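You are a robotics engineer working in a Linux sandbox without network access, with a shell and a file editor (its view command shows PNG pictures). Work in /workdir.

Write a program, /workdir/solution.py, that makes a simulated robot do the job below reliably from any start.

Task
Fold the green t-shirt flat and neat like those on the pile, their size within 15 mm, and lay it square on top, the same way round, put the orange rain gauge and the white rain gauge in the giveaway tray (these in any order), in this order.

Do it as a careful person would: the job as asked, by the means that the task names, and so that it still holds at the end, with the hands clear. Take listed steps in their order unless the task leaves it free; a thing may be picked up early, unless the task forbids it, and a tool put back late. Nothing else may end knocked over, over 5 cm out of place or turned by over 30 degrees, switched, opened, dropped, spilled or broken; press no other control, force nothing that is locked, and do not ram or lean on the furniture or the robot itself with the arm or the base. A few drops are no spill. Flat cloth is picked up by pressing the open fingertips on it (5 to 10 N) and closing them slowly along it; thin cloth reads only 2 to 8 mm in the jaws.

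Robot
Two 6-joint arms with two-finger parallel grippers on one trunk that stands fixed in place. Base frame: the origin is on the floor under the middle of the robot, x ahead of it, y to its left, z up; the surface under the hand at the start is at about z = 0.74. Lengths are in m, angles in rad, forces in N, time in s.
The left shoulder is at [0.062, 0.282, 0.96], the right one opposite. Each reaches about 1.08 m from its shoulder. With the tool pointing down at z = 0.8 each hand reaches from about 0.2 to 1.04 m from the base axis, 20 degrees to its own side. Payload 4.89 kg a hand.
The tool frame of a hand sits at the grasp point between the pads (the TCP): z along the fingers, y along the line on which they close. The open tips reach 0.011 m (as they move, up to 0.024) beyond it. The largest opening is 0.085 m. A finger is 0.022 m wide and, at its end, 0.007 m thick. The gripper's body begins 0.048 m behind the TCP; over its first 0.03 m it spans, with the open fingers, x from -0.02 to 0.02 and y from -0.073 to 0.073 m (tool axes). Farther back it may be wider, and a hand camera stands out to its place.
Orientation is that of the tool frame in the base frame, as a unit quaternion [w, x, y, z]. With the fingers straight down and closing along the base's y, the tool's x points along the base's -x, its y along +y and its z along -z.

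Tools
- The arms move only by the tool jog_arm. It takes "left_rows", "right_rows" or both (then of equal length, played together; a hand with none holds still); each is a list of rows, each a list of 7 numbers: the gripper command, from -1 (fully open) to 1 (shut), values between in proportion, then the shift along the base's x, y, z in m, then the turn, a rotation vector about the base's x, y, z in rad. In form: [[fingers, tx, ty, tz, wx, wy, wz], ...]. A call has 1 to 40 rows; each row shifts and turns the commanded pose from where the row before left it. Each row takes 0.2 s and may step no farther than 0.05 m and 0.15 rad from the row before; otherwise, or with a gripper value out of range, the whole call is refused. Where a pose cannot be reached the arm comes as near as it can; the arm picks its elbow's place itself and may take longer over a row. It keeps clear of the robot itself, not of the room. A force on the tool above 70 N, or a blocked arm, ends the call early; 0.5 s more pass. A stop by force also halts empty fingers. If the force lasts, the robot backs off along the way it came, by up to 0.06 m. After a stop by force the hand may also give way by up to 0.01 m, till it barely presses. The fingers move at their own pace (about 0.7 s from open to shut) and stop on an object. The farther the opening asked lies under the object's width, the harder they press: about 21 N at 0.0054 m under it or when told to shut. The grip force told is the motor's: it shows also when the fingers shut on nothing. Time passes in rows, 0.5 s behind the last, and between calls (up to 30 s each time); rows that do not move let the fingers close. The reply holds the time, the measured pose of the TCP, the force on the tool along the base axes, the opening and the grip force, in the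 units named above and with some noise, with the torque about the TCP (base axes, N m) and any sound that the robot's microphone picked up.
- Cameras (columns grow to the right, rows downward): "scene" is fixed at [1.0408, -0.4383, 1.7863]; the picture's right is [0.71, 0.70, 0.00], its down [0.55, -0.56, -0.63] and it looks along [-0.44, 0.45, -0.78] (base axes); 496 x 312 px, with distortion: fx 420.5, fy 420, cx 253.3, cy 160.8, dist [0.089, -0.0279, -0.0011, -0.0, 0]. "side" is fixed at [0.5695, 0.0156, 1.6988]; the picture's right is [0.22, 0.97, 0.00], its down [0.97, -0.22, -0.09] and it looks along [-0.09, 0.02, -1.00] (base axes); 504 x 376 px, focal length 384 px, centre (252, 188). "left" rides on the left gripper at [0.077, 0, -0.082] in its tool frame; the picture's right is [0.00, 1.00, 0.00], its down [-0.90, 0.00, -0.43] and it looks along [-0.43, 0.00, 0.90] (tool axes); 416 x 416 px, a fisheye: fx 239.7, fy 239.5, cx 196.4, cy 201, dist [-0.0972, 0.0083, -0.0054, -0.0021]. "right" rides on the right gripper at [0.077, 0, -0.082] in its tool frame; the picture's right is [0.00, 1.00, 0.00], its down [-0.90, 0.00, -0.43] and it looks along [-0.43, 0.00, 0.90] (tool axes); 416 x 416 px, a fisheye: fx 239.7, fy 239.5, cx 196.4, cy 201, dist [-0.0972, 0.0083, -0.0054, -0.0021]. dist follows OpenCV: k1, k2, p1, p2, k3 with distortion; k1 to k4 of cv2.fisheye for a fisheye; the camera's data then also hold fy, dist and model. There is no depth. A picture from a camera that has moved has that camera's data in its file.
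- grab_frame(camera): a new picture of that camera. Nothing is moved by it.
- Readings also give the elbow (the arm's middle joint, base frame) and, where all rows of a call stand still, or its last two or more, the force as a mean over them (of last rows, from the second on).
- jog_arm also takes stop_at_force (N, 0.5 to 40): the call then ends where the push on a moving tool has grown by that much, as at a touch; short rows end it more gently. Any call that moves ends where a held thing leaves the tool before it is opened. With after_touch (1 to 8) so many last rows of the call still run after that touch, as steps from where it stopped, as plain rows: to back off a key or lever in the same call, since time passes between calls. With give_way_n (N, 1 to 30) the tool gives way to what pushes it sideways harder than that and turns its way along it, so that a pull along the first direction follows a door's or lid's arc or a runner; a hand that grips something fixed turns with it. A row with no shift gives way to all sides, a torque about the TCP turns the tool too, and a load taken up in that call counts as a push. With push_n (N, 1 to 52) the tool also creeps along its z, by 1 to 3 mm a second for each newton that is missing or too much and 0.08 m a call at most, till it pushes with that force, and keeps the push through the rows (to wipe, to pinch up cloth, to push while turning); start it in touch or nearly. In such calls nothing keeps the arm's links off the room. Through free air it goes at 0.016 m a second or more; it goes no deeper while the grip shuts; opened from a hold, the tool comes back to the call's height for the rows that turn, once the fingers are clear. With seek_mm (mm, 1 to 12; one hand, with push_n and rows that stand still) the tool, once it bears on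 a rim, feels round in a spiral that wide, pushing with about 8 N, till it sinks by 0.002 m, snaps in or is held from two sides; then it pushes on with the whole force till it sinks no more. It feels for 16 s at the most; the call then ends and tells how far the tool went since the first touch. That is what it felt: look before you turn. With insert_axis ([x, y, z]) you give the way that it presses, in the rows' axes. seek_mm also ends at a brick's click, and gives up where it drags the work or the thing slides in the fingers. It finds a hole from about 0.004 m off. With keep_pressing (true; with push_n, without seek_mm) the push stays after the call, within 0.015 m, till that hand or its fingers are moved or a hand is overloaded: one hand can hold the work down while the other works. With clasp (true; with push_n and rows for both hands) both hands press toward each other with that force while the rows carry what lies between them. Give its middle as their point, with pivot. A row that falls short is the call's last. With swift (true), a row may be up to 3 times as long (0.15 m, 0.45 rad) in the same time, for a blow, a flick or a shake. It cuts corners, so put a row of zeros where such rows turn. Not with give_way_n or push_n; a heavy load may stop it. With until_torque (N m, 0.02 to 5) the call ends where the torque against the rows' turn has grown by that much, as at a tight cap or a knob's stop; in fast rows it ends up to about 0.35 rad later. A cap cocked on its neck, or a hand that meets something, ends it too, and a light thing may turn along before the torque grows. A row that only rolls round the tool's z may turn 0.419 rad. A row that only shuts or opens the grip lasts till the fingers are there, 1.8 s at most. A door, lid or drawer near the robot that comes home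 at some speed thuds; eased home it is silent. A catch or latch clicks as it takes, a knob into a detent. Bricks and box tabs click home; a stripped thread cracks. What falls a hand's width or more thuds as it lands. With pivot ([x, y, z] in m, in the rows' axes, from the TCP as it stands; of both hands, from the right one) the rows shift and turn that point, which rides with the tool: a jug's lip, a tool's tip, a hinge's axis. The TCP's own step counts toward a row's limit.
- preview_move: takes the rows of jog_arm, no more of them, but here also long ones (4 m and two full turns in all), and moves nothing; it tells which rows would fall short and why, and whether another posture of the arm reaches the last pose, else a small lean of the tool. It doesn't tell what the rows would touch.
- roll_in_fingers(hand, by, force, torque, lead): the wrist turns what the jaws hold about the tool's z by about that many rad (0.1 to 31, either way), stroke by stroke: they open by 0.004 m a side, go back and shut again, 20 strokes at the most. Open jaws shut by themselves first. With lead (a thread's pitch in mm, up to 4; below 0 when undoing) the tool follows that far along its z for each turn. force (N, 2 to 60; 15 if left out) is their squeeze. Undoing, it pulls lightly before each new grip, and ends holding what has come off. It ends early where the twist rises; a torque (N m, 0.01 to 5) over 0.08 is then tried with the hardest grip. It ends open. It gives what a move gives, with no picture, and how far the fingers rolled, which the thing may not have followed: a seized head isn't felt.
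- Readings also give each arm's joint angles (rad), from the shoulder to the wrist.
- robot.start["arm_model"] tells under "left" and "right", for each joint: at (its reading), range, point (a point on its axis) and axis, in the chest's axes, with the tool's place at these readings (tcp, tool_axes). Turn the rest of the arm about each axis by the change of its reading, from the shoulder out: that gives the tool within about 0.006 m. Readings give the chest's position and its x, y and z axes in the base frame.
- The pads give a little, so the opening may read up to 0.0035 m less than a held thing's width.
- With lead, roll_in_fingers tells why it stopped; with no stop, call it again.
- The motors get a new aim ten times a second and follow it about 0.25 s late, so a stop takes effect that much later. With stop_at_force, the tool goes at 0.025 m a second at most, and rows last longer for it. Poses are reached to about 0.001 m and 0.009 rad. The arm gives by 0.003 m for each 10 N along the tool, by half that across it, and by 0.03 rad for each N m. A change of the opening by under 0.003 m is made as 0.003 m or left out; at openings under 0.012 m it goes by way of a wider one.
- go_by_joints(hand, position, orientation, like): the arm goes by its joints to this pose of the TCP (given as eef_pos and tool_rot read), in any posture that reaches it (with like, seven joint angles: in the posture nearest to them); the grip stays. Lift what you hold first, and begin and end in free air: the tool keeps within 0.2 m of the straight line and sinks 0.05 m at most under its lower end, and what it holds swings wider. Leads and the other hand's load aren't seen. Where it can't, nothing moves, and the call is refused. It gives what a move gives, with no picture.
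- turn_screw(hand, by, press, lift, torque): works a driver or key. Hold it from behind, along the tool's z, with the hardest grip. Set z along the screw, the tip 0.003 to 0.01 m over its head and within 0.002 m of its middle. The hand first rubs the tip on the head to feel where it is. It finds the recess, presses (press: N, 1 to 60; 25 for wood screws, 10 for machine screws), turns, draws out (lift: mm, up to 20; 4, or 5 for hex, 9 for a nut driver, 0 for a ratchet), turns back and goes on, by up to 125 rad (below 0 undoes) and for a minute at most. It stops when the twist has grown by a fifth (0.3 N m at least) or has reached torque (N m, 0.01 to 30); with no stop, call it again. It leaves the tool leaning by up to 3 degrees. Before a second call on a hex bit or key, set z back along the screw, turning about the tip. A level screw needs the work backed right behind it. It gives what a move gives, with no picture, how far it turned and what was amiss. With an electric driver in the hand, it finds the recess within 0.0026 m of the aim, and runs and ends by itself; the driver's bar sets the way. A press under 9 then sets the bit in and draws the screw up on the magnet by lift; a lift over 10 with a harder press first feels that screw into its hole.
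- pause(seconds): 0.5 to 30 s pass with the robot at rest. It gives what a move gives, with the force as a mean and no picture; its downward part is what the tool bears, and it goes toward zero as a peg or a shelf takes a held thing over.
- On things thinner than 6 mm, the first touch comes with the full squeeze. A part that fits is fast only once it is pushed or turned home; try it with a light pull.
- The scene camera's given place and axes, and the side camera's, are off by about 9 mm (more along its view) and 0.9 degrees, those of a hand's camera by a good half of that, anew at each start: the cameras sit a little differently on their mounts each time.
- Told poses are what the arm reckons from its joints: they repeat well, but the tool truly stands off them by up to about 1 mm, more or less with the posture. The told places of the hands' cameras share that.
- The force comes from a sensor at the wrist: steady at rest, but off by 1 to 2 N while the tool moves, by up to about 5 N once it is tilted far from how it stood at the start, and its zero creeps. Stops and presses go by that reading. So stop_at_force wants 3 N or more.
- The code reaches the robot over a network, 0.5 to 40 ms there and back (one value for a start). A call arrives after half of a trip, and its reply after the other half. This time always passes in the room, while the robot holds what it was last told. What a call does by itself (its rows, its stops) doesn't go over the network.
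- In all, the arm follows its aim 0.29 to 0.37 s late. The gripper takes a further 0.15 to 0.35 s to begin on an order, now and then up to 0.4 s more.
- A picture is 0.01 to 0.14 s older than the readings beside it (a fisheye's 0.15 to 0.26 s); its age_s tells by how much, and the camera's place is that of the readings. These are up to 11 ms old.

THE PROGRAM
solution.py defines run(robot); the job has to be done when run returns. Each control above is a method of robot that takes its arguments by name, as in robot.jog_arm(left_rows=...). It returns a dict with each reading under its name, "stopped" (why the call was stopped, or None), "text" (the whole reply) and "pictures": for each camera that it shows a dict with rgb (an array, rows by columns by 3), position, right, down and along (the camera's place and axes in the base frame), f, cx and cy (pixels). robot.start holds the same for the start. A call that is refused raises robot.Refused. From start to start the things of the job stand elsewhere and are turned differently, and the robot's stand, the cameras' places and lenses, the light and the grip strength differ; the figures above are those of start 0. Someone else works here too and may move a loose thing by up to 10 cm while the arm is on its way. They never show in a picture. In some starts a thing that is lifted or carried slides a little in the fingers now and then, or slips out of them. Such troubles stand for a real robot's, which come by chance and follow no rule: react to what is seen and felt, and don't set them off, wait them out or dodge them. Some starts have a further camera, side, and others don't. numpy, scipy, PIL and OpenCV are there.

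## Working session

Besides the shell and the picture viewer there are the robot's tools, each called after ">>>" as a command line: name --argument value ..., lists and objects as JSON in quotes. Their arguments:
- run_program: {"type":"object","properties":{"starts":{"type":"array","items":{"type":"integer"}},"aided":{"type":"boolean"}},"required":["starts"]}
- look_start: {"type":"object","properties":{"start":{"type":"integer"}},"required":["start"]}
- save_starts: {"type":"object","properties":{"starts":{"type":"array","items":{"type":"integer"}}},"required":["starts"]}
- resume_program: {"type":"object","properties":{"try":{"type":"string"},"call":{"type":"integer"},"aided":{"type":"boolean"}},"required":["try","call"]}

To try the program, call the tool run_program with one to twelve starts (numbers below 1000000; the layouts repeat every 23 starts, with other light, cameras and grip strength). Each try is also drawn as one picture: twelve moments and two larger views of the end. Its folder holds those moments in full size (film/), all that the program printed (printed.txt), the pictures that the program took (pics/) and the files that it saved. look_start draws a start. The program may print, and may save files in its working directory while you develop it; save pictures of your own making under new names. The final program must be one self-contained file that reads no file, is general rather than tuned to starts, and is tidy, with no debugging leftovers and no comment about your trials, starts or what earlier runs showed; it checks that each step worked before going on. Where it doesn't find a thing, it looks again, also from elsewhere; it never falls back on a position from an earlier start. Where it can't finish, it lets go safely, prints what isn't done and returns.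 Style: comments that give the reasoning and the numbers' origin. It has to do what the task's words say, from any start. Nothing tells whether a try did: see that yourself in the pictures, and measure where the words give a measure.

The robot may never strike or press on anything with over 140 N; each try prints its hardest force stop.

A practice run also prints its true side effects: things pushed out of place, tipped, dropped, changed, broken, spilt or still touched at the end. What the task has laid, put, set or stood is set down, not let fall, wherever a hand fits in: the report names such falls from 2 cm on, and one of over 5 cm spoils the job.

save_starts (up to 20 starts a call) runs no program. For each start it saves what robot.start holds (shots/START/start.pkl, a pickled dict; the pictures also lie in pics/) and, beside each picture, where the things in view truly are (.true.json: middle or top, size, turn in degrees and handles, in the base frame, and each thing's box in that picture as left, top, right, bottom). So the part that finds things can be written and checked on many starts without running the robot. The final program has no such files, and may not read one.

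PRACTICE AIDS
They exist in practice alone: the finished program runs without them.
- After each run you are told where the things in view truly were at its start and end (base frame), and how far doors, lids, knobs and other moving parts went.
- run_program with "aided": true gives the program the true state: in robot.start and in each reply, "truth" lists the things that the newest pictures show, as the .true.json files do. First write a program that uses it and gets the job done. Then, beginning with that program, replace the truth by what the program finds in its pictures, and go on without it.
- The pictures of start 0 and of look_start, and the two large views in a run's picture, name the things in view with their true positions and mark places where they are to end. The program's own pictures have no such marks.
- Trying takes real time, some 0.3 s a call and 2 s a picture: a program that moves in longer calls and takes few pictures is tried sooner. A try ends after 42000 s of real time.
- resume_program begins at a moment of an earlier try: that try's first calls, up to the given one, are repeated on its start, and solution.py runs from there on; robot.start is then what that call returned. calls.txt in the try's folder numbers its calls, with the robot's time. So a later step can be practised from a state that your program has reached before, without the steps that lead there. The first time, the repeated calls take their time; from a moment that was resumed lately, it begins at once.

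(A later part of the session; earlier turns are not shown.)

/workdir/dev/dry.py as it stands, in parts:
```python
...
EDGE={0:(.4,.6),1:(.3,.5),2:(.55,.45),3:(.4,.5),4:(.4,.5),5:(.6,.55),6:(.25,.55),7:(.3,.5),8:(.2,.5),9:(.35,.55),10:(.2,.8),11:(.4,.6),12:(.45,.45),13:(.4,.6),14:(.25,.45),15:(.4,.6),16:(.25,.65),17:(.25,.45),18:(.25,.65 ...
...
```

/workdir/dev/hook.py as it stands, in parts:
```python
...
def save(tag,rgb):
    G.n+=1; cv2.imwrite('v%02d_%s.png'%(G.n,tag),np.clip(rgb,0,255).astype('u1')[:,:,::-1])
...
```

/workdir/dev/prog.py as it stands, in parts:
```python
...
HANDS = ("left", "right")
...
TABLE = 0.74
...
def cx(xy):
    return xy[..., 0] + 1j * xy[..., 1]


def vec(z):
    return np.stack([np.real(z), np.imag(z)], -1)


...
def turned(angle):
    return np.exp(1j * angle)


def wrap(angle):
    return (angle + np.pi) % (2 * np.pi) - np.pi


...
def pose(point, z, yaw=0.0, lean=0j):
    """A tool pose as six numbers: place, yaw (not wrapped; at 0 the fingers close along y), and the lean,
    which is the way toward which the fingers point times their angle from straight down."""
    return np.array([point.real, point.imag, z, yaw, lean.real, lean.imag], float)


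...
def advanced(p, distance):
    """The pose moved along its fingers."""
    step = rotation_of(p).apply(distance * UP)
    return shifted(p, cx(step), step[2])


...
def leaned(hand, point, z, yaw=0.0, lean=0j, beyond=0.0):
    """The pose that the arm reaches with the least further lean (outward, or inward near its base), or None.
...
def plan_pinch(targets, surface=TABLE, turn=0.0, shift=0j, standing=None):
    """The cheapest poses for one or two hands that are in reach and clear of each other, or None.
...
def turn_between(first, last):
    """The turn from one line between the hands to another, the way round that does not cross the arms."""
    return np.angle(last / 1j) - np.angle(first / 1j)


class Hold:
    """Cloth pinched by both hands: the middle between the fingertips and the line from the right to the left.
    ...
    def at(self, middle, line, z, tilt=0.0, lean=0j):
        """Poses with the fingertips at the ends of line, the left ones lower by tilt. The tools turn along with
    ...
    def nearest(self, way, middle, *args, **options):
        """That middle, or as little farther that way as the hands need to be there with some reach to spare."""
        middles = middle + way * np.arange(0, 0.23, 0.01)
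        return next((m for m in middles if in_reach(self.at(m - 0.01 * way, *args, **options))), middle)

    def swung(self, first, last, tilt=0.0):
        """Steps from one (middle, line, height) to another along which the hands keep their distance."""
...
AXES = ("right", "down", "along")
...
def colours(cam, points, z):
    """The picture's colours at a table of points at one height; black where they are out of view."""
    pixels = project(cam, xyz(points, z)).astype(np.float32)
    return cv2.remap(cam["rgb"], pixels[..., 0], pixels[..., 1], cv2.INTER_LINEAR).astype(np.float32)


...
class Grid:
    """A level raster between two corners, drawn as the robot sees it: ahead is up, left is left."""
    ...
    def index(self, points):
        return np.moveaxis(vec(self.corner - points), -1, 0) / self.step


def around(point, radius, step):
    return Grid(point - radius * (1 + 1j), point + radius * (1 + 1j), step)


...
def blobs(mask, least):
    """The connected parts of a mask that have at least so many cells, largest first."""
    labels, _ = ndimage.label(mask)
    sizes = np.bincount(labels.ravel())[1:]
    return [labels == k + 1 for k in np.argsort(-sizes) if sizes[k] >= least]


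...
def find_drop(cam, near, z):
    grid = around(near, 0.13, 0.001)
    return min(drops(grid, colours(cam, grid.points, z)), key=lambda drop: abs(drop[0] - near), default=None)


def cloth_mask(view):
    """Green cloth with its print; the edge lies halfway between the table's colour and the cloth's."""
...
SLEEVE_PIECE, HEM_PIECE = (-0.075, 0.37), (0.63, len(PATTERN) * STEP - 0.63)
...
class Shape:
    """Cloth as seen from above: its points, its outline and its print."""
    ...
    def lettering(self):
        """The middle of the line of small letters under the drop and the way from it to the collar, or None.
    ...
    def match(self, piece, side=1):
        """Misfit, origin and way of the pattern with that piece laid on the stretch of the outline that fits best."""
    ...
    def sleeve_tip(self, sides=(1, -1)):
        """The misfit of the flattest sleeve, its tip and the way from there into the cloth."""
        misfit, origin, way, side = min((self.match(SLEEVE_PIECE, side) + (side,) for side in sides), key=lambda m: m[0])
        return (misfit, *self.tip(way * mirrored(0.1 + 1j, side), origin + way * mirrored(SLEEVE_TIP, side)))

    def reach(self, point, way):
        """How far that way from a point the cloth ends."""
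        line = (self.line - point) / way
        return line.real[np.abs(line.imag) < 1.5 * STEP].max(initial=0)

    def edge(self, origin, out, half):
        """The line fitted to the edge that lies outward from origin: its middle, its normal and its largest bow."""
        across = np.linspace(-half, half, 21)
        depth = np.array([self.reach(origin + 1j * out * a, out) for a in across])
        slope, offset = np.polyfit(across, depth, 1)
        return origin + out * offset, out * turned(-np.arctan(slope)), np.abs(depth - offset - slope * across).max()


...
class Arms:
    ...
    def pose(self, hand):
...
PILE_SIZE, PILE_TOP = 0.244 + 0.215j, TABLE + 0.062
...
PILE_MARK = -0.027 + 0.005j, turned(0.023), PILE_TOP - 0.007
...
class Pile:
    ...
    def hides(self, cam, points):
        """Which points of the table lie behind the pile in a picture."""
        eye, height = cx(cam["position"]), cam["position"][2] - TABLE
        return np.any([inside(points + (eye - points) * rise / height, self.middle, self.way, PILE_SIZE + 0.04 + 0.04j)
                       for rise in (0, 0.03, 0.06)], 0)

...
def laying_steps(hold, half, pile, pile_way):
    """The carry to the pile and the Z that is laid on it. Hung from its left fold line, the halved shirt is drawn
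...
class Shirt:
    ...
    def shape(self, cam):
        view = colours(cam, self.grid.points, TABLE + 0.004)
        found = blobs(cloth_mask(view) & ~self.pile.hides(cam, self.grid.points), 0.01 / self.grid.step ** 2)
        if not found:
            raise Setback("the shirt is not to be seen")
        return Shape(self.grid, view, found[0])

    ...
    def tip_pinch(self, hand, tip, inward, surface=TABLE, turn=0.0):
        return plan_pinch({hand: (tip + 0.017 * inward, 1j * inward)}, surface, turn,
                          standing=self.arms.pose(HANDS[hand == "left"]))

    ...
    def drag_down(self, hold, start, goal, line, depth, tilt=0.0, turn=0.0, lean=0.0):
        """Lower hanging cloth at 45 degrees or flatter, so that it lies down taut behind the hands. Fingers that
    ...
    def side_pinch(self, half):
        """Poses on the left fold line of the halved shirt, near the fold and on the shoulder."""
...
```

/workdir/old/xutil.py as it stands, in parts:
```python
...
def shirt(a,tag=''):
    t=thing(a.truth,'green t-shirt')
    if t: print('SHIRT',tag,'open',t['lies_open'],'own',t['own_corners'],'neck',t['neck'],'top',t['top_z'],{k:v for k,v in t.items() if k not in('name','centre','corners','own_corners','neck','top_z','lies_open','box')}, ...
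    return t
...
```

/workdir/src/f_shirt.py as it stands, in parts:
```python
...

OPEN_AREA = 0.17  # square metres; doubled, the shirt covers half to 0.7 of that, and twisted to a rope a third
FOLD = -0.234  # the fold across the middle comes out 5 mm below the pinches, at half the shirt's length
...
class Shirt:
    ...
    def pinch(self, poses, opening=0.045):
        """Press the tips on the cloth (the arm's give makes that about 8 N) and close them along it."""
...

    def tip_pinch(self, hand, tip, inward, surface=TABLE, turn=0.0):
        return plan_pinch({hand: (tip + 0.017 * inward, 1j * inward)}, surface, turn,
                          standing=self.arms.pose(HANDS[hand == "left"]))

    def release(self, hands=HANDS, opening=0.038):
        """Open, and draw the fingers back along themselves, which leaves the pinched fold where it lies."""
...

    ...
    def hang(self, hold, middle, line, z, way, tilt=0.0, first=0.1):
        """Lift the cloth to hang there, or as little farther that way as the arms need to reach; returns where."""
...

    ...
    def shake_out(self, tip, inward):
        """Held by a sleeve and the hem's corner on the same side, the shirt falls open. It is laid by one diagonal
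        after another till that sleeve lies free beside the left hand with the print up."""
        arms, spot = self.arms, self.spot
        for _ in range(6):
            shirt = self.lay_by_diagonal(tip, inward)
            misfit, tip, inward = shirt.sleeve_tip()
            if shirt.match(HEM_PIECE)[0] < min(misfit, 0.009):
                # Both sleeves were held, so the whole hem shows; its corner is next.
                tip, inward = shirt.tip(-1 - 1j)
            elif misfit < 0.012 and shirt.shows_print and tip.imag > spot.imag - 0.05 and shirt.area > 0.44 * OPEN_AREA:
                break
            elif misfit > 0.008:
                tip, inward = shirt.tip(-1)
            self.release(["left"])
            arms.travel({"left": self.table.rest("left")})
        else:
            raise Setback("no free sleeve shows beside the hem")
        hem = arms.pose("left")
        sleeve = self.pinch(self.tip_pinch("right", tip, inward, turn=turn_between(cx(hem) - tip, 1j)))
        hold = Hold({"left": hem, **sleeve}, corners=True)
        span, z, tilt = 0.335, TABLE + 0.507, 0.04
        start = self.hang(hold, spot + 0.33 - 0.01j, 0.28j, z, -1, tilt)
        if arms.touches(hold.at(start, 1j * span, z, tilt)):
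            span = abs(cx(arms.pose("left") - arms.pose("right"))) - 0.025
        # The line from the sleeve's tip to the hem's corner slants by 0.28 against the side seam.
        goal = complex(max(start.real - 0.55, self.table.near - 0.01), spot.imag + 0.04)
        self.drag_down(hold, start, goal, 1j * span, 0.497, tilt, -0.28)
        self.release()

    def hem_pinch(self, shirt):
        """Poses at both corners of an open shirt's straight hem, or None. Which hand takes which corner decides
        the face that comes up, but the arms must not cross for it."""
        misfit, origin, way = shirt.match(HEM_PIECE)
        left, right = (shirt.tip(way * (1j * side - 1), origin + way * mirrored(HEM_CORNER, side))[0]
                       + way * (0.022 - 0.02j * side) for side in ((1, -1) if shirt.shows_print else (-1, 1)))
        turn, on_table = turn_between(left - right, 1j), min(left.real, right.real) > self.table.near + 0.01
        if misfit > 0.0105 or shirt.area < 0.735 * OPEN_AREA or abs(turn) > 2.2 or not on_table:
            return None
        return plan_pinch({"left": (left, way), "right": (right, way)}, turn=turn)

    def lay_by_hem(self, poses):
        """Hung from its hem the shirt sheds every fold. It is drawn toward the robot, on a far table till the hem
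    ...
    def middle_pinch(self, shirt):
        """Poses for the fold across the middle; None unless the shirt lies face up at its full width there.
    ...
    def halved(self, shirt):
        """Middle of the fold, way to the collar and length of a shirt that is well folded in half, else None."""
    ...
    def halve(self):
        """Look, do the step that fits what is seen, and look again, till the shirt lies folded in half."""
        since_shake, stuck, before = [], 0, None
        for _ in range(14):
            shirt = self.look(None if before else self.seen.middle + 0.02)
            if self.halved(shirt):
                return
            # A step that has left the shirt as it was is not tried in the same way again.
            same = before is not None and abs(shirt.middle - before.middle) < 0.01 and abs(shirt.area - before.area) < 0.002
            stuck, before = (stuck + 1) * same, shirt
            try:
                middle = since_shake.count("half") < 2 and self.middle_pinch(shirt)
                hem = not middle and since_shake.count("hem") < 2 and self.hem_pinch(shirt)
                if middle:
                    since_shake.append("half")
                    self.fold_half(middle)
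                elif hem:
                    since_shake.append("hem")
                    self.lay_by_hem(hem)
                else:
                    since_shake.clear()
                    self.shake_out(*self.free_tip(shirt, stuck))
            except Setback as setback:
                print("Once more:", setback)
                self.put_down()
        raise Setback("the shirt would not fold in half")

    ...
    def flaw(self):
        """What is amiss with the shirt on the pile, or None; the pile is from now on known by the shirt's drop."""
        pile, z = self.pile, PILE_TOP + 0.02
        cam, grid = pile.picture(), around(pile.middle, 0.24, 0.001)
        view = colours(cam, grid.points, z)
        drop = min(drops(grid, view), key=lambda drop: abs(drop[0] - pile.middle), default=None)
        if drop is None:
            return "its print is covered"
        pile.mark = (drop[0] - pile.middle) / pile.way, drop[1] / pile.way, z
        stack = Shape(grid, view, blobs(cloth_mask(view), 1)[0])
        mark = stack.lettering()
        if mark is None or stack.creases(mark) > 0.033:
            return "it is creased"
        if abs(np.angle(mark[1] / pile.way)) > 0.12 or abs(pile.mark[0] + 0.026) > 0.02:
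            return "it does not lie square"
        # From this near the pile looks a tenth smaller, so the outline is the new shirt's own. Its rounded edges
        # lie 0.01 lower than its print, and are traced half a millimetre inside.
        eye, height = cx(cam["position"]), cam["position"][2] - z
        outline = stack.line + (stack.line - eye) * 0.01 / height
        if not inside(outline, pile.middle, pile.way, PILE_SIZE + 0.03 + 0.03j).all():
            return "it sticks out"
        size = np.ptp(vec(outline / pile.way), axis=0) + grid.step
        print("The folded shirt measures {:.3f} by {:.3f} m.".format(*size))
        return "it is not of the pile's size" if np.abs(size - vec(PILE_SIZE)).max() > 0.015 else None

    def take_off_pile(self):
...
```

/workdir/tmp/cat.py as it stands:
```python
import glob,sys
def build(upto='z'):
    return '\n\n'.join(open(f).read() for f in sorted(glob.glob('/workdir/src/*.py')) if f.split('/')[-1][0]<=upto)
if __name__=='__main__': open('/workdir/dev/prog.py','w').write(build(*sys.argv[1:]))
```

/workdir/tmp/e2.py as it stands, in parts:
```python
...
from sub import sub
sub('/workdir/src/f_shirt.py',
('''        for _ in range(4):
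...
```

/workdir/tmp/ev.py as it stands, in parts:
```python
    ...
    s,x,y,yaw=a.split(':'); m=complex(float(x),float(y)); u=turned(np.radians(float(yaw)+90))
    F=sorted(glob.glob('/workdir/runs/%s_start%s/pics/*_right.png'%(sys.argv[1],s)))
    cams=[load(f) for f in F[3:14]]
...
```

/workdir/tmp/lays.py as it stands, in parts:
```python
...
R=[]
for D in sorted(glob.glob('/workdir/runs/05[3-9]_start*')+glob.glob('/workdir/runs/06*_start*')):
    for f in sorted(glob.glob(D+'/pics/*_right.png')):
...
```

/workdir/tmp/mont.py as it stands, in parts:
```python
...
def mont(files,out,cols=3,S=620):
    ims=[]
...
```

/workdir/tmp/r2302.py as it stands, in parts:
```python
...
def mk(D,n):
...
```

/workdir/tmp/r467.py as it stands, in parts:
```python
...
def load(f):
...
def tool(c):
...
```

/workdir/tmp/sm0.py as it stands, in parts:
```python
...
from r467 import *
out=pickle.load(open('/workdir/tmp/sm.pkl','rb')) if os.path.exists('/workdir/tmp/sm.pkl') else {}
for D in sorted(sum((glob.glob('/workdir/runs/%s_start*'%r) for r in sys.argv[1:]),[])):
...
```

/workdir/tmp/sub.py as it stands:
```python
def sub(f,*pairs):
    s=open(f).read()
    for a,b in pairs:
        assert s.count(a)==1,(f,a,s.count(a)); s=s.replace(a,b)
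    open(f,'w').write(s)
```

View /workdir/tmp/m.png

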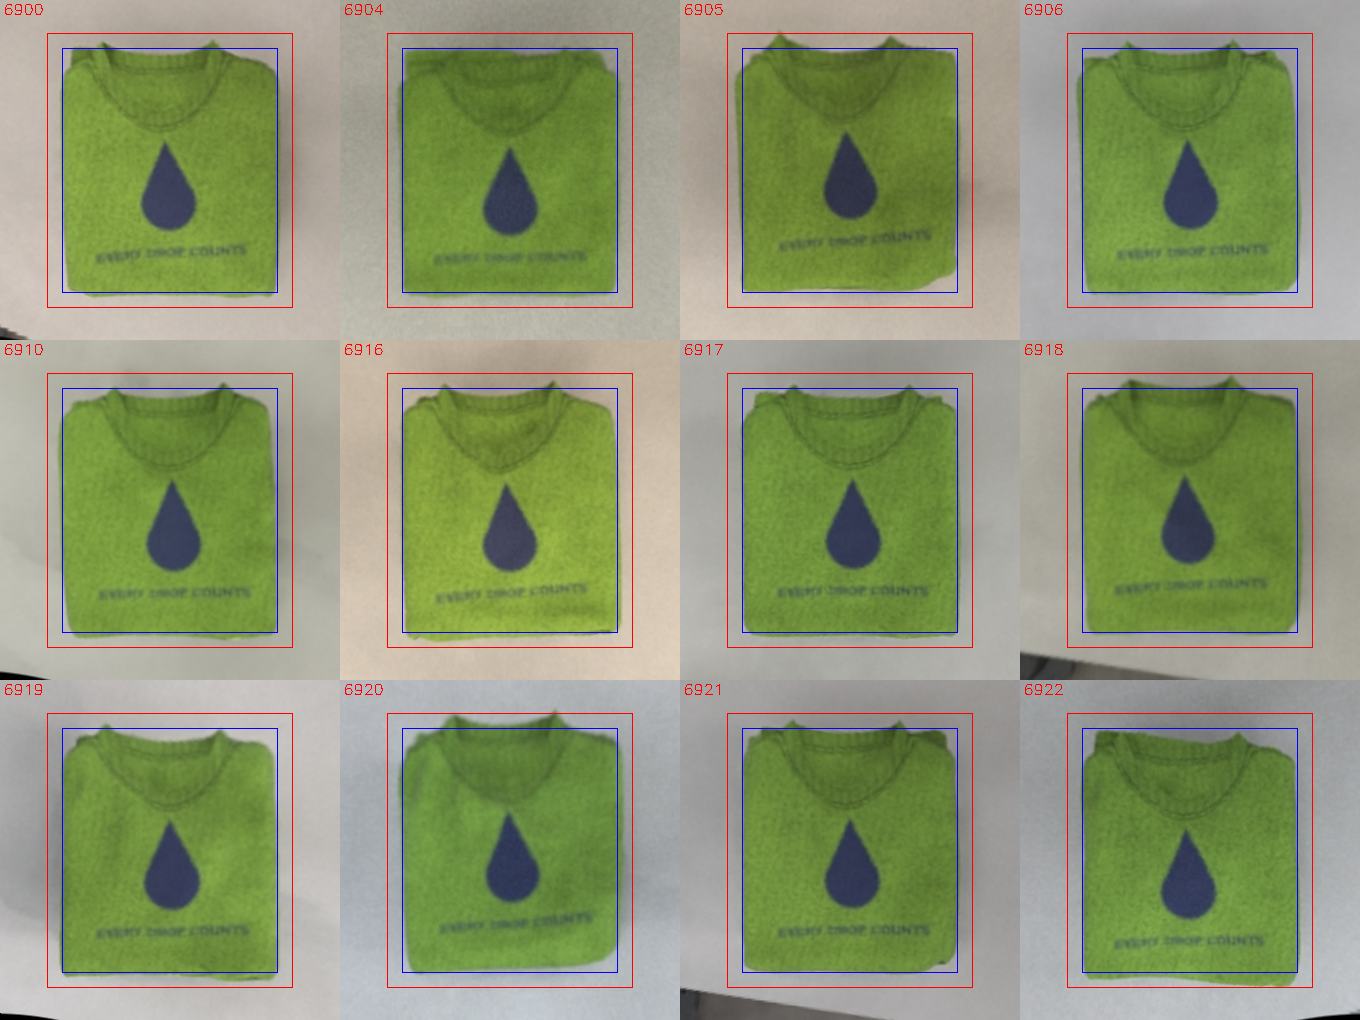

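View /workdir/tmp/m2.png

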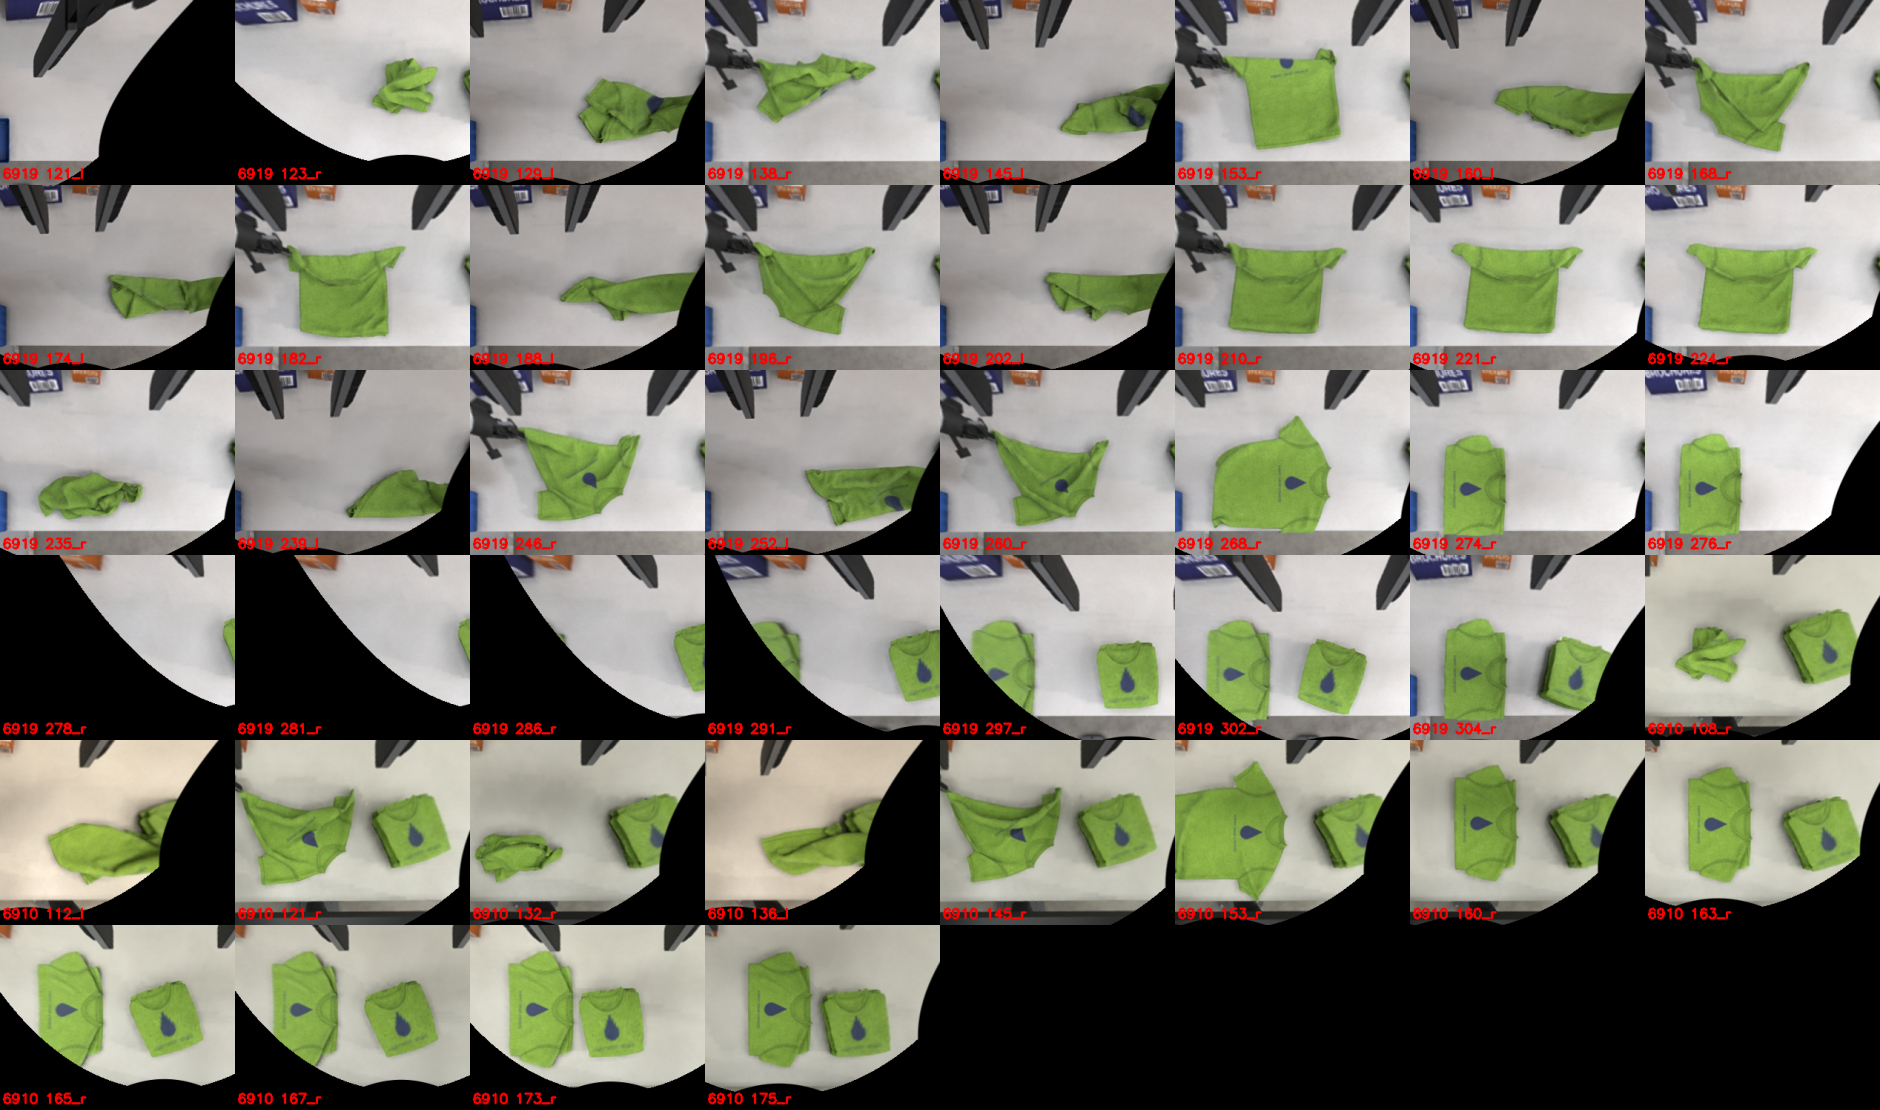

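```bash
cd /workdir && python tmp/sm0.py 062 >/dev/null; cat > tmp/sm5.py <<'EOF'
import sys,glob,pickle,os,re; sys.path.insert(0,'/workdir/tmp')
from r467 import *
from dry import EDGE
out=pickle.load(open('/workdir/tmp/sm.pkl','rb')); R=[]; V=[]
for name,(H,Ld) in out.items():
    if name[:3] not in sys.argv[1:] or not H: continue
    S=int(name.split('start')[1])
    for (n0,c0,a0),(n1,c1,a1) in zip(Ld,Ld[1:]):
        h=[x for x in H if n0-12<x[0]<n1]
        if not(30<n1-n0<50) or not h: continue
        n,c,aim=h[-1]
        g=around(aim,0.4,0.0015); v=colours(c,g.points,TABLE+.004); d=find_drop(c0,a0-0.06,PILE_MARK[2]); u=d[1]/PILE_MARK[1]; m=d[0]-u*PILE_MARK[0]
        p=Pile.__new__(Pile); p.middle,p.way=m,u
        s=Shape(g,v,blobs(cloth_mask(v)&~p.hides(c,g.points),0.01/g.step**2)[0]); k=s.lettering(); fold,o,bow=s.edge(k[0],-k[1],0.11); skew=np.angle(-o/k[1])
        sh=Shirt.__new__(Shirt); half=(fold,-o,max(s.reach(fold+1j*o*a,-o) for a in(-0.1,-0.058,0.058,0.1))); P=sh.side_pinch(half)
        sw=[wrap(2*(P[q][3]-np.angle(-o)))/2 for q in HANDS]; ln=[abs(cx(P[q][4:])) for q in HANDS]
        steps=sum(laying_steps(Hold(P),half,m,u),[]); ml=[max(abs(cx(st[q][4:])) for st in steps[-8:-4] if st[q] is not None) for q in HANDS]
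        G=around(0j,0.17,0.001); v=colours(c1,m+u*G.points,0.812); t=Shape(G,v,blobs(cloth_mask(v),1)[0]); k=t.lettering(); L=t.line
        rear=[-t.reach(1j*a,-1) for a in(0.085,0,-0.085)]; front=[L.real[(L.imag>a)&(L.imag<b)].max() for a,b in((0.03,0.08),(-0.08,-0.03))]
        R.append([S,S%23,EDGE[S%23][0]*100,m.real*100,m.imag*100,np.angle(u)*100,skew*100,*np.array(sw+ln+ml)*100,*np.array(rear+front+[L.imag.min(),L.imag.max(),np.ptp(L.real)])*1e3,np.angle(k[1])*100 if k else 99])
        w=np.clip(v,0,255).astype('u1')[:,:,::-1].copy(); px=lambda z:tuple(int(q) for q in G.index(z)[::-1]); cv2.rectangle(w,px(.122+.1075j),px(-.122-.1075j),(255,0,0),1); cv2.putText(w,str(S),(3,20),0,0.7,(0,0,255),2); V.append(w)
R=np.array(R); np.set_printoptions(linewidth=200,threshold=99999); print('start lay near | pile x y way | skew | swivel L R | lean L R | lay lean L R | rear L M R | front L R | ymin ymax len | letters')
o=np.lexsort((R[:,1],R[:,2])); print(np.round(R[o]).astype(int)); print(np.round(R.mean(0)).astype(int)); print(np.round(R.std(0),1)); np.save('/workdir/tmp/sm5.npy',R)
from mont import mont
mont([V[i] for i in o if R[i,2]>50],'/workdir/tmp/m.png',6,280)
EOF
python tmp/sm5.py 058 059 060 062
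```

```text
Traceback (most recent call last):
  File "/workdir/tmp/sm5.py", line 17, in <module>
    steps=sum(laying_steps(Hold(P),half,m,u),[]); ml=[max(abs(cx(st[q][4:])) for st in steps[-8:-4] if st[q] is not None) for q in HANDS]
                                                      ~~~^^^^^^^^^^^^^^^^^^^^^^^^^^^^^^^^^^^^^^^^^^^^^^^^^^^^^^^^^^^^^^^^
ValueError: max() iterable argument is empty
```

```bash
cd /workdir/tmp && cat > r6910.py <<'EOF'
from r2302 import *
import glob
for n in (121,145):
    sh,s,cam=mk('062_start6910',n); sh.spot=0.45+0.155j; sh.grid=Grid(0.12-0.15j,0.88+0.63j,0.0015); s=sh.shape(cam)
    m,tip,inward=s.sleeve_tip(); c=s.tip(1+1j)[0]; hem=leaned('left',c,TABLE+0.05,0,-0.4j); sh.arms=type('A',(),{'pose':lambda s,h:hem})()
    P=sh.tip_pinch('right',tip,inward,turn=turn_between(cx(hem)-tip,1j)); print(tip,hem,P)
    hold=Hold({'left':hem,**P},corners=True); line=0.28j; z=TABLE+0.507
    middle=hold.nearest(-1,sh.spot+0.33-0.01j,line,z,0.04)
    raised=(hold.middle+0.2*(middle-hold.middle),hold.line*turned(0.1*turn_between(hold.line,line)),TABLE+0.1)
    for st in [hold.at(*raised),*hold.swung(raised,(middle,line,z),0.04),hold.at(middle,0.335j,z,0.04)]: print(st)
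    goal=complex(max(middle.real-0.55,sh.table.near-0.01),sh.spot.imag+0.04)
    sh.arms.move=lambda *a,**k:[print('  ',x) for x in a]
    sh.drag_down(hold,middle,goal,0.335j,0.497,0.04,-0.28)
EOF
python r6910.py; grep -n "" ../runs/062_start6910/calls.txt | sed -n 98,116p
```

```text
(0.26861777218736127+0.23873745252969858j) [ 0.639  0.333  0.79   0.     0.    -0.4  ] {'right': array([ 0.284,  0.225,  0.763,  2.427, -0.128,  0.111])}
{'left': array([0.695, 0.32 , 0.863, 0.131, 0.   , 0.   ]), 'right': array([0.353, 0.179, 0.863, 2.558, 0.   , 0.   ])}
{'left': array([0.711, 0.329, 0.918, 0.299, 0.   , 0.   ]), 'right': array([0.41 , 0.14 , 0.924, 2.726, 0.   , 0.   ])}
{'left': array([0.725, 0.334, 0.974, 0.467, 0.   , 0.   ]), 'right': array([0.47 , 0.106, 0.985, 2.895, 0.   , 0.   ])}
{'left': array([0.736, 0.333, 1.029, 0.636, 0.   , 0.   ]), 'right': array([0.531, 0.076, 1.046, 3.063, 0.   , 0.   ])}
{'left': array([0.747, 0.328, 1.084, 0.804, 0.   , 0.   ]), 'right': array([0.594, 0.052, 1.107, 3.231, 0.   , 0.   ])}
{'left': array([0.757, 0.318, 1.139, 0.972, 0.   , 0.   ]), 'right': array([0.657, 0.032, 1.168, 3.399, 0.   , 0.   ])}
{'left': None, 'right': None}
{'left': None, 'right': None}
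{'left': None, 'right': None}
   {'left': None, 'right': None}
   {'left': array([0.386, 0.346, 0.815, 1.029, 0.   , 0.   ]), 'right': array([0.293, 0.024, 0.815, 3.456, 0.   , 0.   ])}
   {'left': array([ 0.319,  0.353,  0.775,  1.029, -0.144, -0.04 ]), 'right': array([0.224, 0.03 , 0.775, 3.456, 0.   , 0.   ]), 'speed': 0.12}
(0.280555278216105+0.22158490663170158j) [ 0.638  0.332  0.79   0.     0.    -0.4  ] {'right': array([ 0.296,  0.208,  0.763, -0.737, -0.126,  0.114])}
{'left': array([0.693, 0.319, 0.863, 0.126, 0.   , 0.   ]), 'right': array([ 0.364,  0.165,  0.863, -0.611,  0.   ,  0.   ])}
{'left': array([0.711, 0.328, 0.927, 0.314, 0.   , 0.   ]), 'right': array([ 0.43 ,  0.124,  0.934, -0.423,  0.   ,  0.   ])}
{'left': array([0.726, 0.331, 0.992, 0.503, 0.   , 0.   ]), 'right': array([ 0.498,  0.088,  1.005, -0.234,  0.   ,  0.   ])}
{'left': array([0.74 , 0.328, 1.056, 0.691, 0.   , 0.   ]), 'right': array([ 0.569,  0.059,  1.076, -0.046,  0.   ,  0.   ])}
{'left': array([0.752, 0.319, 1.121, 0.879, 0.   , 0.   ]), 'right': array([0.64 , 0.035, 1.148, 0.143, 0.   , 0.   ])}
{'left': array([0.765, 0.305, 1.185, 1.068, 0.   , 0.   ]), 'right': array([0.708, 0.016, 1.219, 0.331, 0.137, 0.061])}
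{'left': array([ 0.779,  0.285,  1.25 ,  1.256,  0.05 , -0.   ]), 'right': array([0.771, 0.001, 1.288, 0.52 , 0.419, 0.164])}
{'left': array([0.779, 0.312, 1.25 , 1.256, 0.05 , 0.002]), 'right': array([ 0.772, -0.025,  1.288,  0.52 ,  0.377,  0.134])}
   {'left': array([0.78 , 0.312, 1.24 , 1.256, 0.   , 0.   ]), 'right': array([ 0.772, -0.025,  1.278,  0.52 ,  0.377,  0.134])}
   {'left': array([0.386, 0.346, 0.815, 0.976, 0.   , 0.   ]), 'right': array([0.293, 0.024, 0.815, 0.24 , 0.   , 0.   ])}
   {'left': array([ 0.319,  0.353,  0.775,  0.976, -0.144, -0.04 ]), 'right': array([0.224, 0.03 , 0.775, 0.24 , 0.   , 0.   ]), 'speed': 0.12}
98:98 129.1 s jog_arm
99:99 130.2 s jog_arm
100:100 132.1 s jog_arm
101:101 132.1 s grab_frame
102:102 136.8 s jog_arm
103:103 138.3 s jog_arm
104:104 139.3 s jog_arm
105:105 140.4 s jog_arm
106:106 142.2 s jog_arm
107:107 147.4 s jog_arm
108:108 149.2 s jog_arm
109:109 150.9 s jog_arm
110:110 150.9 s grab_frame
111:111 156.1 s jog_arm
112:112 162.5 s jog_arm
113:113 162.6 s grab_frame
114:114 166.7 s jog_arm
115:115 169.3 s jog_arm
116:116 172.6 s jog_arm
```

```bash
cd /workdir && sed -i 's/ml=\[max(abs(cx(st\[q\]\[4:\])) for st in steps\[-8:-4\] if st\[q\] is not None) for q in HANDS\]/ml=[max([abs(cx(st[q][4:])) for st in steps[-8:-4] if st[q] is not None],default=-1) for q in HANDS]/' tmp/sm5.py && python tmp/sm5.py 058 059 060 062
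```

```text
start lay near | pile x y way | skew | swivel L R | lean L R | lay lean L R | rear L M R | front L R | ymin ymax len | letters
[[ 928    8   20   45  -34   10    0    0    0    0    0   43   36 -120 -119 -118  129  128 -108  111  252    2]
 [6908    8   20   46  -34    9   -1    0    0    0    0   43   36 -124 -124 -124  124  124 -112  106  250    2]
 [2310   10   20   46  -22   14   -1    0    0    0    0   36   36 -125 -122 -118  123  126 -106  108  252    4]
 [6910   10   20   45  -22   14    2    0    0    0    0   36   36 -126 -125 -126  121  124 -105  111  252    1]
 [2306    6   25   50  -35  -13   -1    0    0    0    0   45   36 -125 -122 -114  123  127 -106  109  252    4]
 [6906    6   25   50  -36  -13    0    0    0    0    0   45   24 -123 -123 -123  127  125 -110  111  252    3]
 [ 934   14   25   47  -35    3   -3    0    0    0    0   50   36 -123 -120 -125  122  120 -108  107  248    4]
 [6914   14   25   45  -33   13    1    0    0    0    0   43   36 -124 -122 -121  129  129 -107  111  253    5]
 [2316   16   25   58  -40  -41   -4    0    0    0    0   52   12 -125 -121 -124  121  120 -110  109  252    4]
 [6916   16   25   58  -40  -41    0    0    0    0    0   47   24 -128 -125 -122  125  128 -110  108  257    7]
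 [2317   17   25   64  -38  -43    4    0    0    0    0   50   24 -122 -121 -126  125  121 -109  110  251   -5]
 [6917   17   25   61  -39  -41    2    0    0    0    0   51   12 -125 -124 -125  124  123 -110  107  251    0]
 [2318   18   25   45  -33   10    0    0    0    0    0   43   36 -120 -119 -118  131  132 -109  107  253    4]
 [6918   18   25   45  -33   10   -2    0    0    0    0   43   36 -123 -120 -122  130  132 -112  109  256    5]
 [ 921    1   30   56  -40  -38    0    0    0    0    0   50   24 -123 -120 -121  124  125 -108  109  250   -1]
 [6901    1   30   54  -38  -30    1    0    0    0    0   45   36 -125 -124 -122  128  130 -112  109  256    4]
 [ 927    7   30   64  -38  -41    1    0    0    0    0   50   24 -124 -121 -120  123  120 -107  108  247    2]
 [6907    7   30   64  -38  -40    3    0    0    0    0   50   12 -120 -122 -127  123  120 -110  110  250   -2]
 [ 929    9   35   57  -40  -37   -1    0    0    0    0   47   24 -123 -123 -123  123  125 -109  110  253    4]
 [6909    9   35   57  -40  -37   -1    0    0    0    0   50   24 -122 -121 -121  131  131 -110  109  254    2]
 [ 941   21   35   57  -40  -39   -1    0    0    0    0   50   24 -124 -127 -129  123  119 -109  107  252    1]
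 [6921   21   35   58  -40  -38    1    0    0    0    0   52   12 -121 -121 -115  128  125 -108  108  252    1]
 [ 920    0   40   60  -32   -9    0    0    0    0    0   45   24 -123 -120 -122  129  131 -110  114  254    3]
 [6900    0   40   62  -32   -6   -1    0    0    0    0   50   36 -123 -124 -125  127  124 -108  112  253    0]
 [6900    0   40   64  -32  -14   -3    0    0    0    0   50   36 -124 -125 -125  126  127 -109  107  254    5]
 [ 923    3   40   62  -35  -26   -1    0    0    0    0   50   36 -122 -118 -124  126  123 -110  110  251    3]
 [6903    3   40   62  -35  -27    0    0    0    0    0   50   24 -125 -123 -124  129  125 -107  108  254    2]
 [2304    4   40   66  -35  -42   -1    0    0    0    0   45   24 -131 -128 -130  119  116 -111  108  252    3]
 [6904    4   40   66  -35  -40    1    0    0    0    0   45   24 -126 -124 -124  120  120 -108  110  246    1]
 [ 931   11   40   66  -32  -14    0    0    0    0    0   55   36 -125 -124 -127  121  117 -109  108  250    0]
 [6911   11   40   64  -32  -17   -2    0    0    0    0   45   24 -125 -124 -125  124  127 -109  111  254    3]
 [ 933   13   40   64  -37  -42   -2    0    0    0    0   45   24 -126 -126 -124  123  126 -107  110  253    3]
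 [6913   13   40   65  -37  -43   -1    0    0    0    0   45   24 -119 -118 -119  128  129 -107  108  251    1]
 [6915   15   40   62  -30    4    0    0    0    0    0   50   24 -122 -122 -122  130  128 -108  108  254    2]
 [6912   12   45   68  -36  -43    2    0    0    0    0   50   24 -124 -122 -126  123  122 -109  110  249   -1]
 [2312   12   45   60  -39  -39    1    0    0    0    0   51   12 -118 -120 -122  124  122 -110  110  248    1]
 [6902    2   55   83  -26  -23    1    0    0    0   34   64   32 -124 -124 -129  124  123 -109  112  255    1]
 [2302    2   55   83  -26  -21    0    0    0    0   34   64   31 -123 -123 -129  122  116 -110  108  252   -2]
 [4602    2   55   83  -27  -23   -4    0    0    0   17   69   29 -131 -127 -133  116  112 -112  110  250    5]
 [ 942   22   55   77  -30  -32    0    0    0    0   34   57   34 -121 -123 -128  123  118 -111  107  253   -3]
 [6922   22   55   75  -32  -25   -4    0    0    0   34   67   55 -128 -129 -136  119  115 -109  108  255    2]
 [2305    5   60   81  -22   -8    0    0  -40    0   50   59   48 -126 -121 -119  127  128 -108  111  256    3]
 [6905    5   60   83  -21  -16    2    0  -40    0   50   55   42 -120 -112 -107  134  138 -111  111  258    5]
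 [6905    5   60   93  -56   -5   -1    0  -40    0   50 -100 -100 -106 -116 -110  101  102  -99   96  218   -2]
 [6905    5   60   84  -20  -18   -1    0  -40    0   50   50   43 -122 -119 -112  132  131 -109  113  254    6]
 [ 940   20   60   90  -17  -21    0    0  -40    0   50   55   60 -120 -120 -125  129  132 -107  110  258    3]
 [ 940   20   60   91  -37  -14   -1    0  -40    0   50   85   34 -104 -115 -109  100  102 -100   95  218   -1]
 [ 940   20   60   89  -17  -10   -1    0  -40    0   50   60   60 -124 -122 -127  125  120 -112  109  252    3]
 [6920   20   60   90  -17  -22   -2    0  -40    0   50   55   51 -122 -118 -112  131  133 -112  109  256    7]
 [2319   19   65   83  -27  -35    2    0    0    0   65   54   30 -127 -125 -126  121  117 -113  107  249    2]
 [6919   19   65   81  -28  -29   -2    0    0    0   50   60   25 -125 -125 -129  123  118 -108  110  254    3]]
[4322   11   40   65  -33  -21    0    0   -6    0   13   48   28 -123 -122 -123  124  123 -109  109  251    2]
[2713.7    6.9   14.    14.1    7.3   18.1    1.7    0.    14.5    0.    21.2   22.5   21.3    4.5    3.2    5.8    6.     6.9    2.5    3.1    7.1    2.6]
```

View /workdir/tmp/m.png

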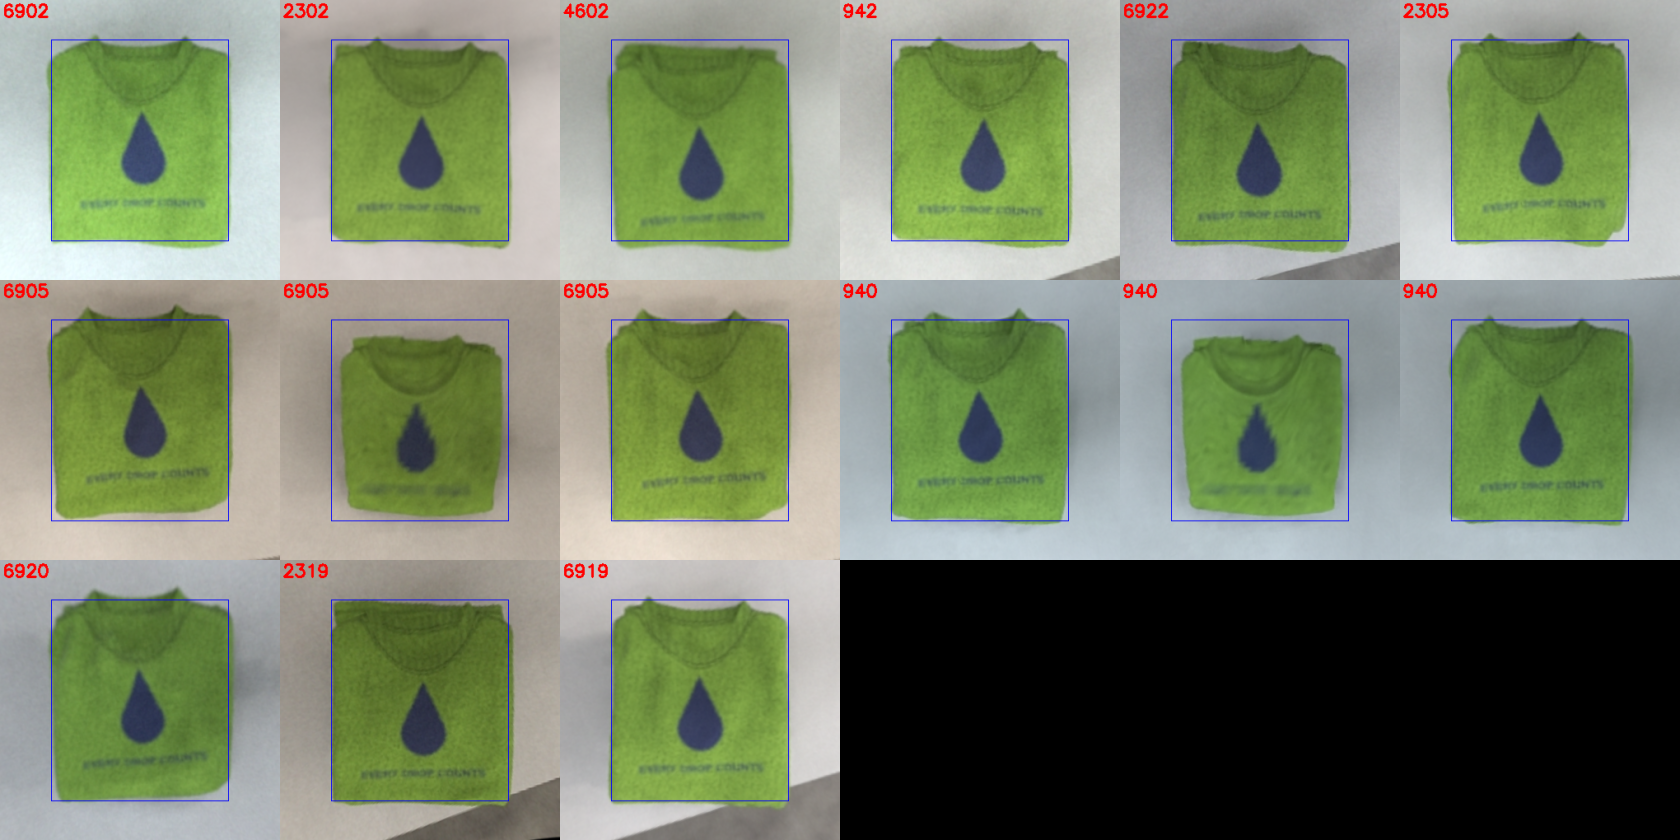

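```bash
cd /workdir && cp -r src old/src062 && cat > tmp/e4.py <<'EOF'
import sys; sys.path.insert(0,'/workdir/tmp')
from sub import sub
sub('/workdir/src/f_shirt.py',
('''            misfit, tip, inward = shirt.sleeve_tip()
            if shirt.match(HEM_PIECE)[0] < min(misfit, 0.009):
                # Both sleeves were held, so the whole hem shows; its corner is next.
                tip, inward = shirt.tip(-1 - 1j)
            elif misfit < 0.012 and shirt.shows_print and tip.imag > spot.imag - 0.05 and shirt.area > 0.44 * OPEN_AREA:
                break
            elif misfit > 0.008:
''','''            whole_hem = self.hem_pinch(shirt, turn_over=False)
            if whole_hem:
                # The hands had both sleeves instead of a diagonal, which has opened the shirt too.
                self.release(["left"])
                self.lay_by_hem(whole_hem)
                return
            misfit, tip, inward = shirt.sleeve_tip()
            if misfit < 0.012 and shirt.shows_print and tip.imag > spot.imag - 0.05 and shirt.area > 0.44 * OPEN_AREA:
                break
            if misfit > 0.008:
'''),
('''    def tip_pinch(self, hand, tip, inward, surface=TABLE, turn=0.0):
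        return plan_pinch({hand: (tip + 0.017 * inward, 1j * inward)}, surface, turn,
''','''    def tip_pinch(self, hand, tip, inward, surface=TABLE, turn=0.0, shift=0j):
        return plan_pinch({hand: (tip + 0.017 * inward, 1j * inward)}, surface, turn, shift,
'''),
('''        hem = arms.pose("left")
        sleeve = self.pinch(self.tip_pinch("right", tip, inward, turn=turn_between(cx(hem) - tip, 1j)))
''','''        hem, far, slack = arms.pose("left"), spot + 0.33 - 0.01j, 0.28j
        sleeve = self.pinch(self.tip_pinch("right", tip, inward, turn=turn_between(cx(hem) - tip, slack),
                                           shift=far - slack / 2 - tip))
'''),
('''self.hang(hold, spot + 0.33 - 0.01j, 0.28j, z, -1, tilt)''','''self.hang(hold, far, slack, z, -1, tilt)'''),
('''    def hem_pinch(self, shirt):''','''    def hem_pinch(self, shirt, turn_over):'''),
('''((1, -1) if shirt.shows_print else (-1, 1)))''','''((-1, 1) if turn_over else (1, -1)))'''),
('''        if misfit > 0.0105 or shirt.area < 0.735 * OPEN_AREA or abs(turn) > 2.2 or not on_table:
''','''        # The fold of a halved shirt looks like a hem too, but the cloth ends sooner behind it.
        is_open = shirt.area > 0.65 * OPEN_AREA and shirt.reach((left + right) / 2, way) > PILE_SIZE.real + 0.01
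        if misfit > 0.0105 or abs(turn) > 2.2 or not (is_open and on_table):
'''),
('''self.hem_pinch(shirt)
''','''self.hem_pinch(shirt, not shirt.shows_print)
'''),
('''doubled, the shirt covers half to 0.7 of that, and twisted to a rope a third''','''laid by a diagonal the shirt covers 0.5 to 0.65 of that, twisted to a rope a third'''),
('''        return "it is not of the pile's size" if np.abs(size - vec(PILE_SIZE)).max() > 0.015 else None
''','''        # The task allows 15 mm, of which a pixel's width is kept for the error of this measurement.
        return "it is not safely of the pile's size" if np.abs(size - vec(PILE_SIZE)).max() > 0.0135 else None
'''))
EOF
python tmp/e4.py && python tmp/cat.py && cat > tmp/lays2.py <<'EOF'
from r2302 import *
import glob,os,pickle
from mont import mont
V=[]
for D in sorted(glob.glob('/workdir/runs/05[3-9]_start*')+glob.glob('/workdir/runs/06[02]_start*')):
    for f in sorted(glob.glob(D+'/pics/*_right.png')):
        c=json.load(open(f[:-3]+'json')); c.update({k:np.array(c[k],float) for k in('position',*AXES)}); n=int(os.path.basename(f)[:3])
        if n<60: continue
        try: t=tool(c)
        except Exception: continue
        lay=abs(advanced(t,0.43)[2]-TABLE)<0.004
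        if not lay and abs(advanced(t,0.39)[2]-TABLE)>0.004: continue
        try: sh,s,cam=mk(os.path.basename(D),n)
        except Setback: continue
        hm,o,w=s.match(HEM_PIECE)
        if hm>0.0105 or (not lay and sh.middle_pinch(s)): continue
        P=sh.hem_pinch(s,False if lay else not s.shows_print); r=s.reach(o+w*(-0.456),w)
        if not P and not lay and sh.halved(s): continue
        v=np.clip(s.view,0,255).astype('u1')[::2,::2,::-1].copy()
        cv2.putText(v,'%s %d'%(os.path.basename(D).replace('start',''),n),(3,20),0,0.6,(0,0,255),2); cv2.putText(v,'%s a%.3f r%.2f h%.1f'%('YES' if P else 'no',s.area,r,hm*1e3),(3,240),0,0.7,(0,0,255),2); V.append(cv2.resize(v,(310,253)))
mont(V,'/workdir/tmp/m2.png',8,235)
EOF
cd tmp && python lays2.py 2>&1 | grep -v Warn
```

```text
(no output)
```

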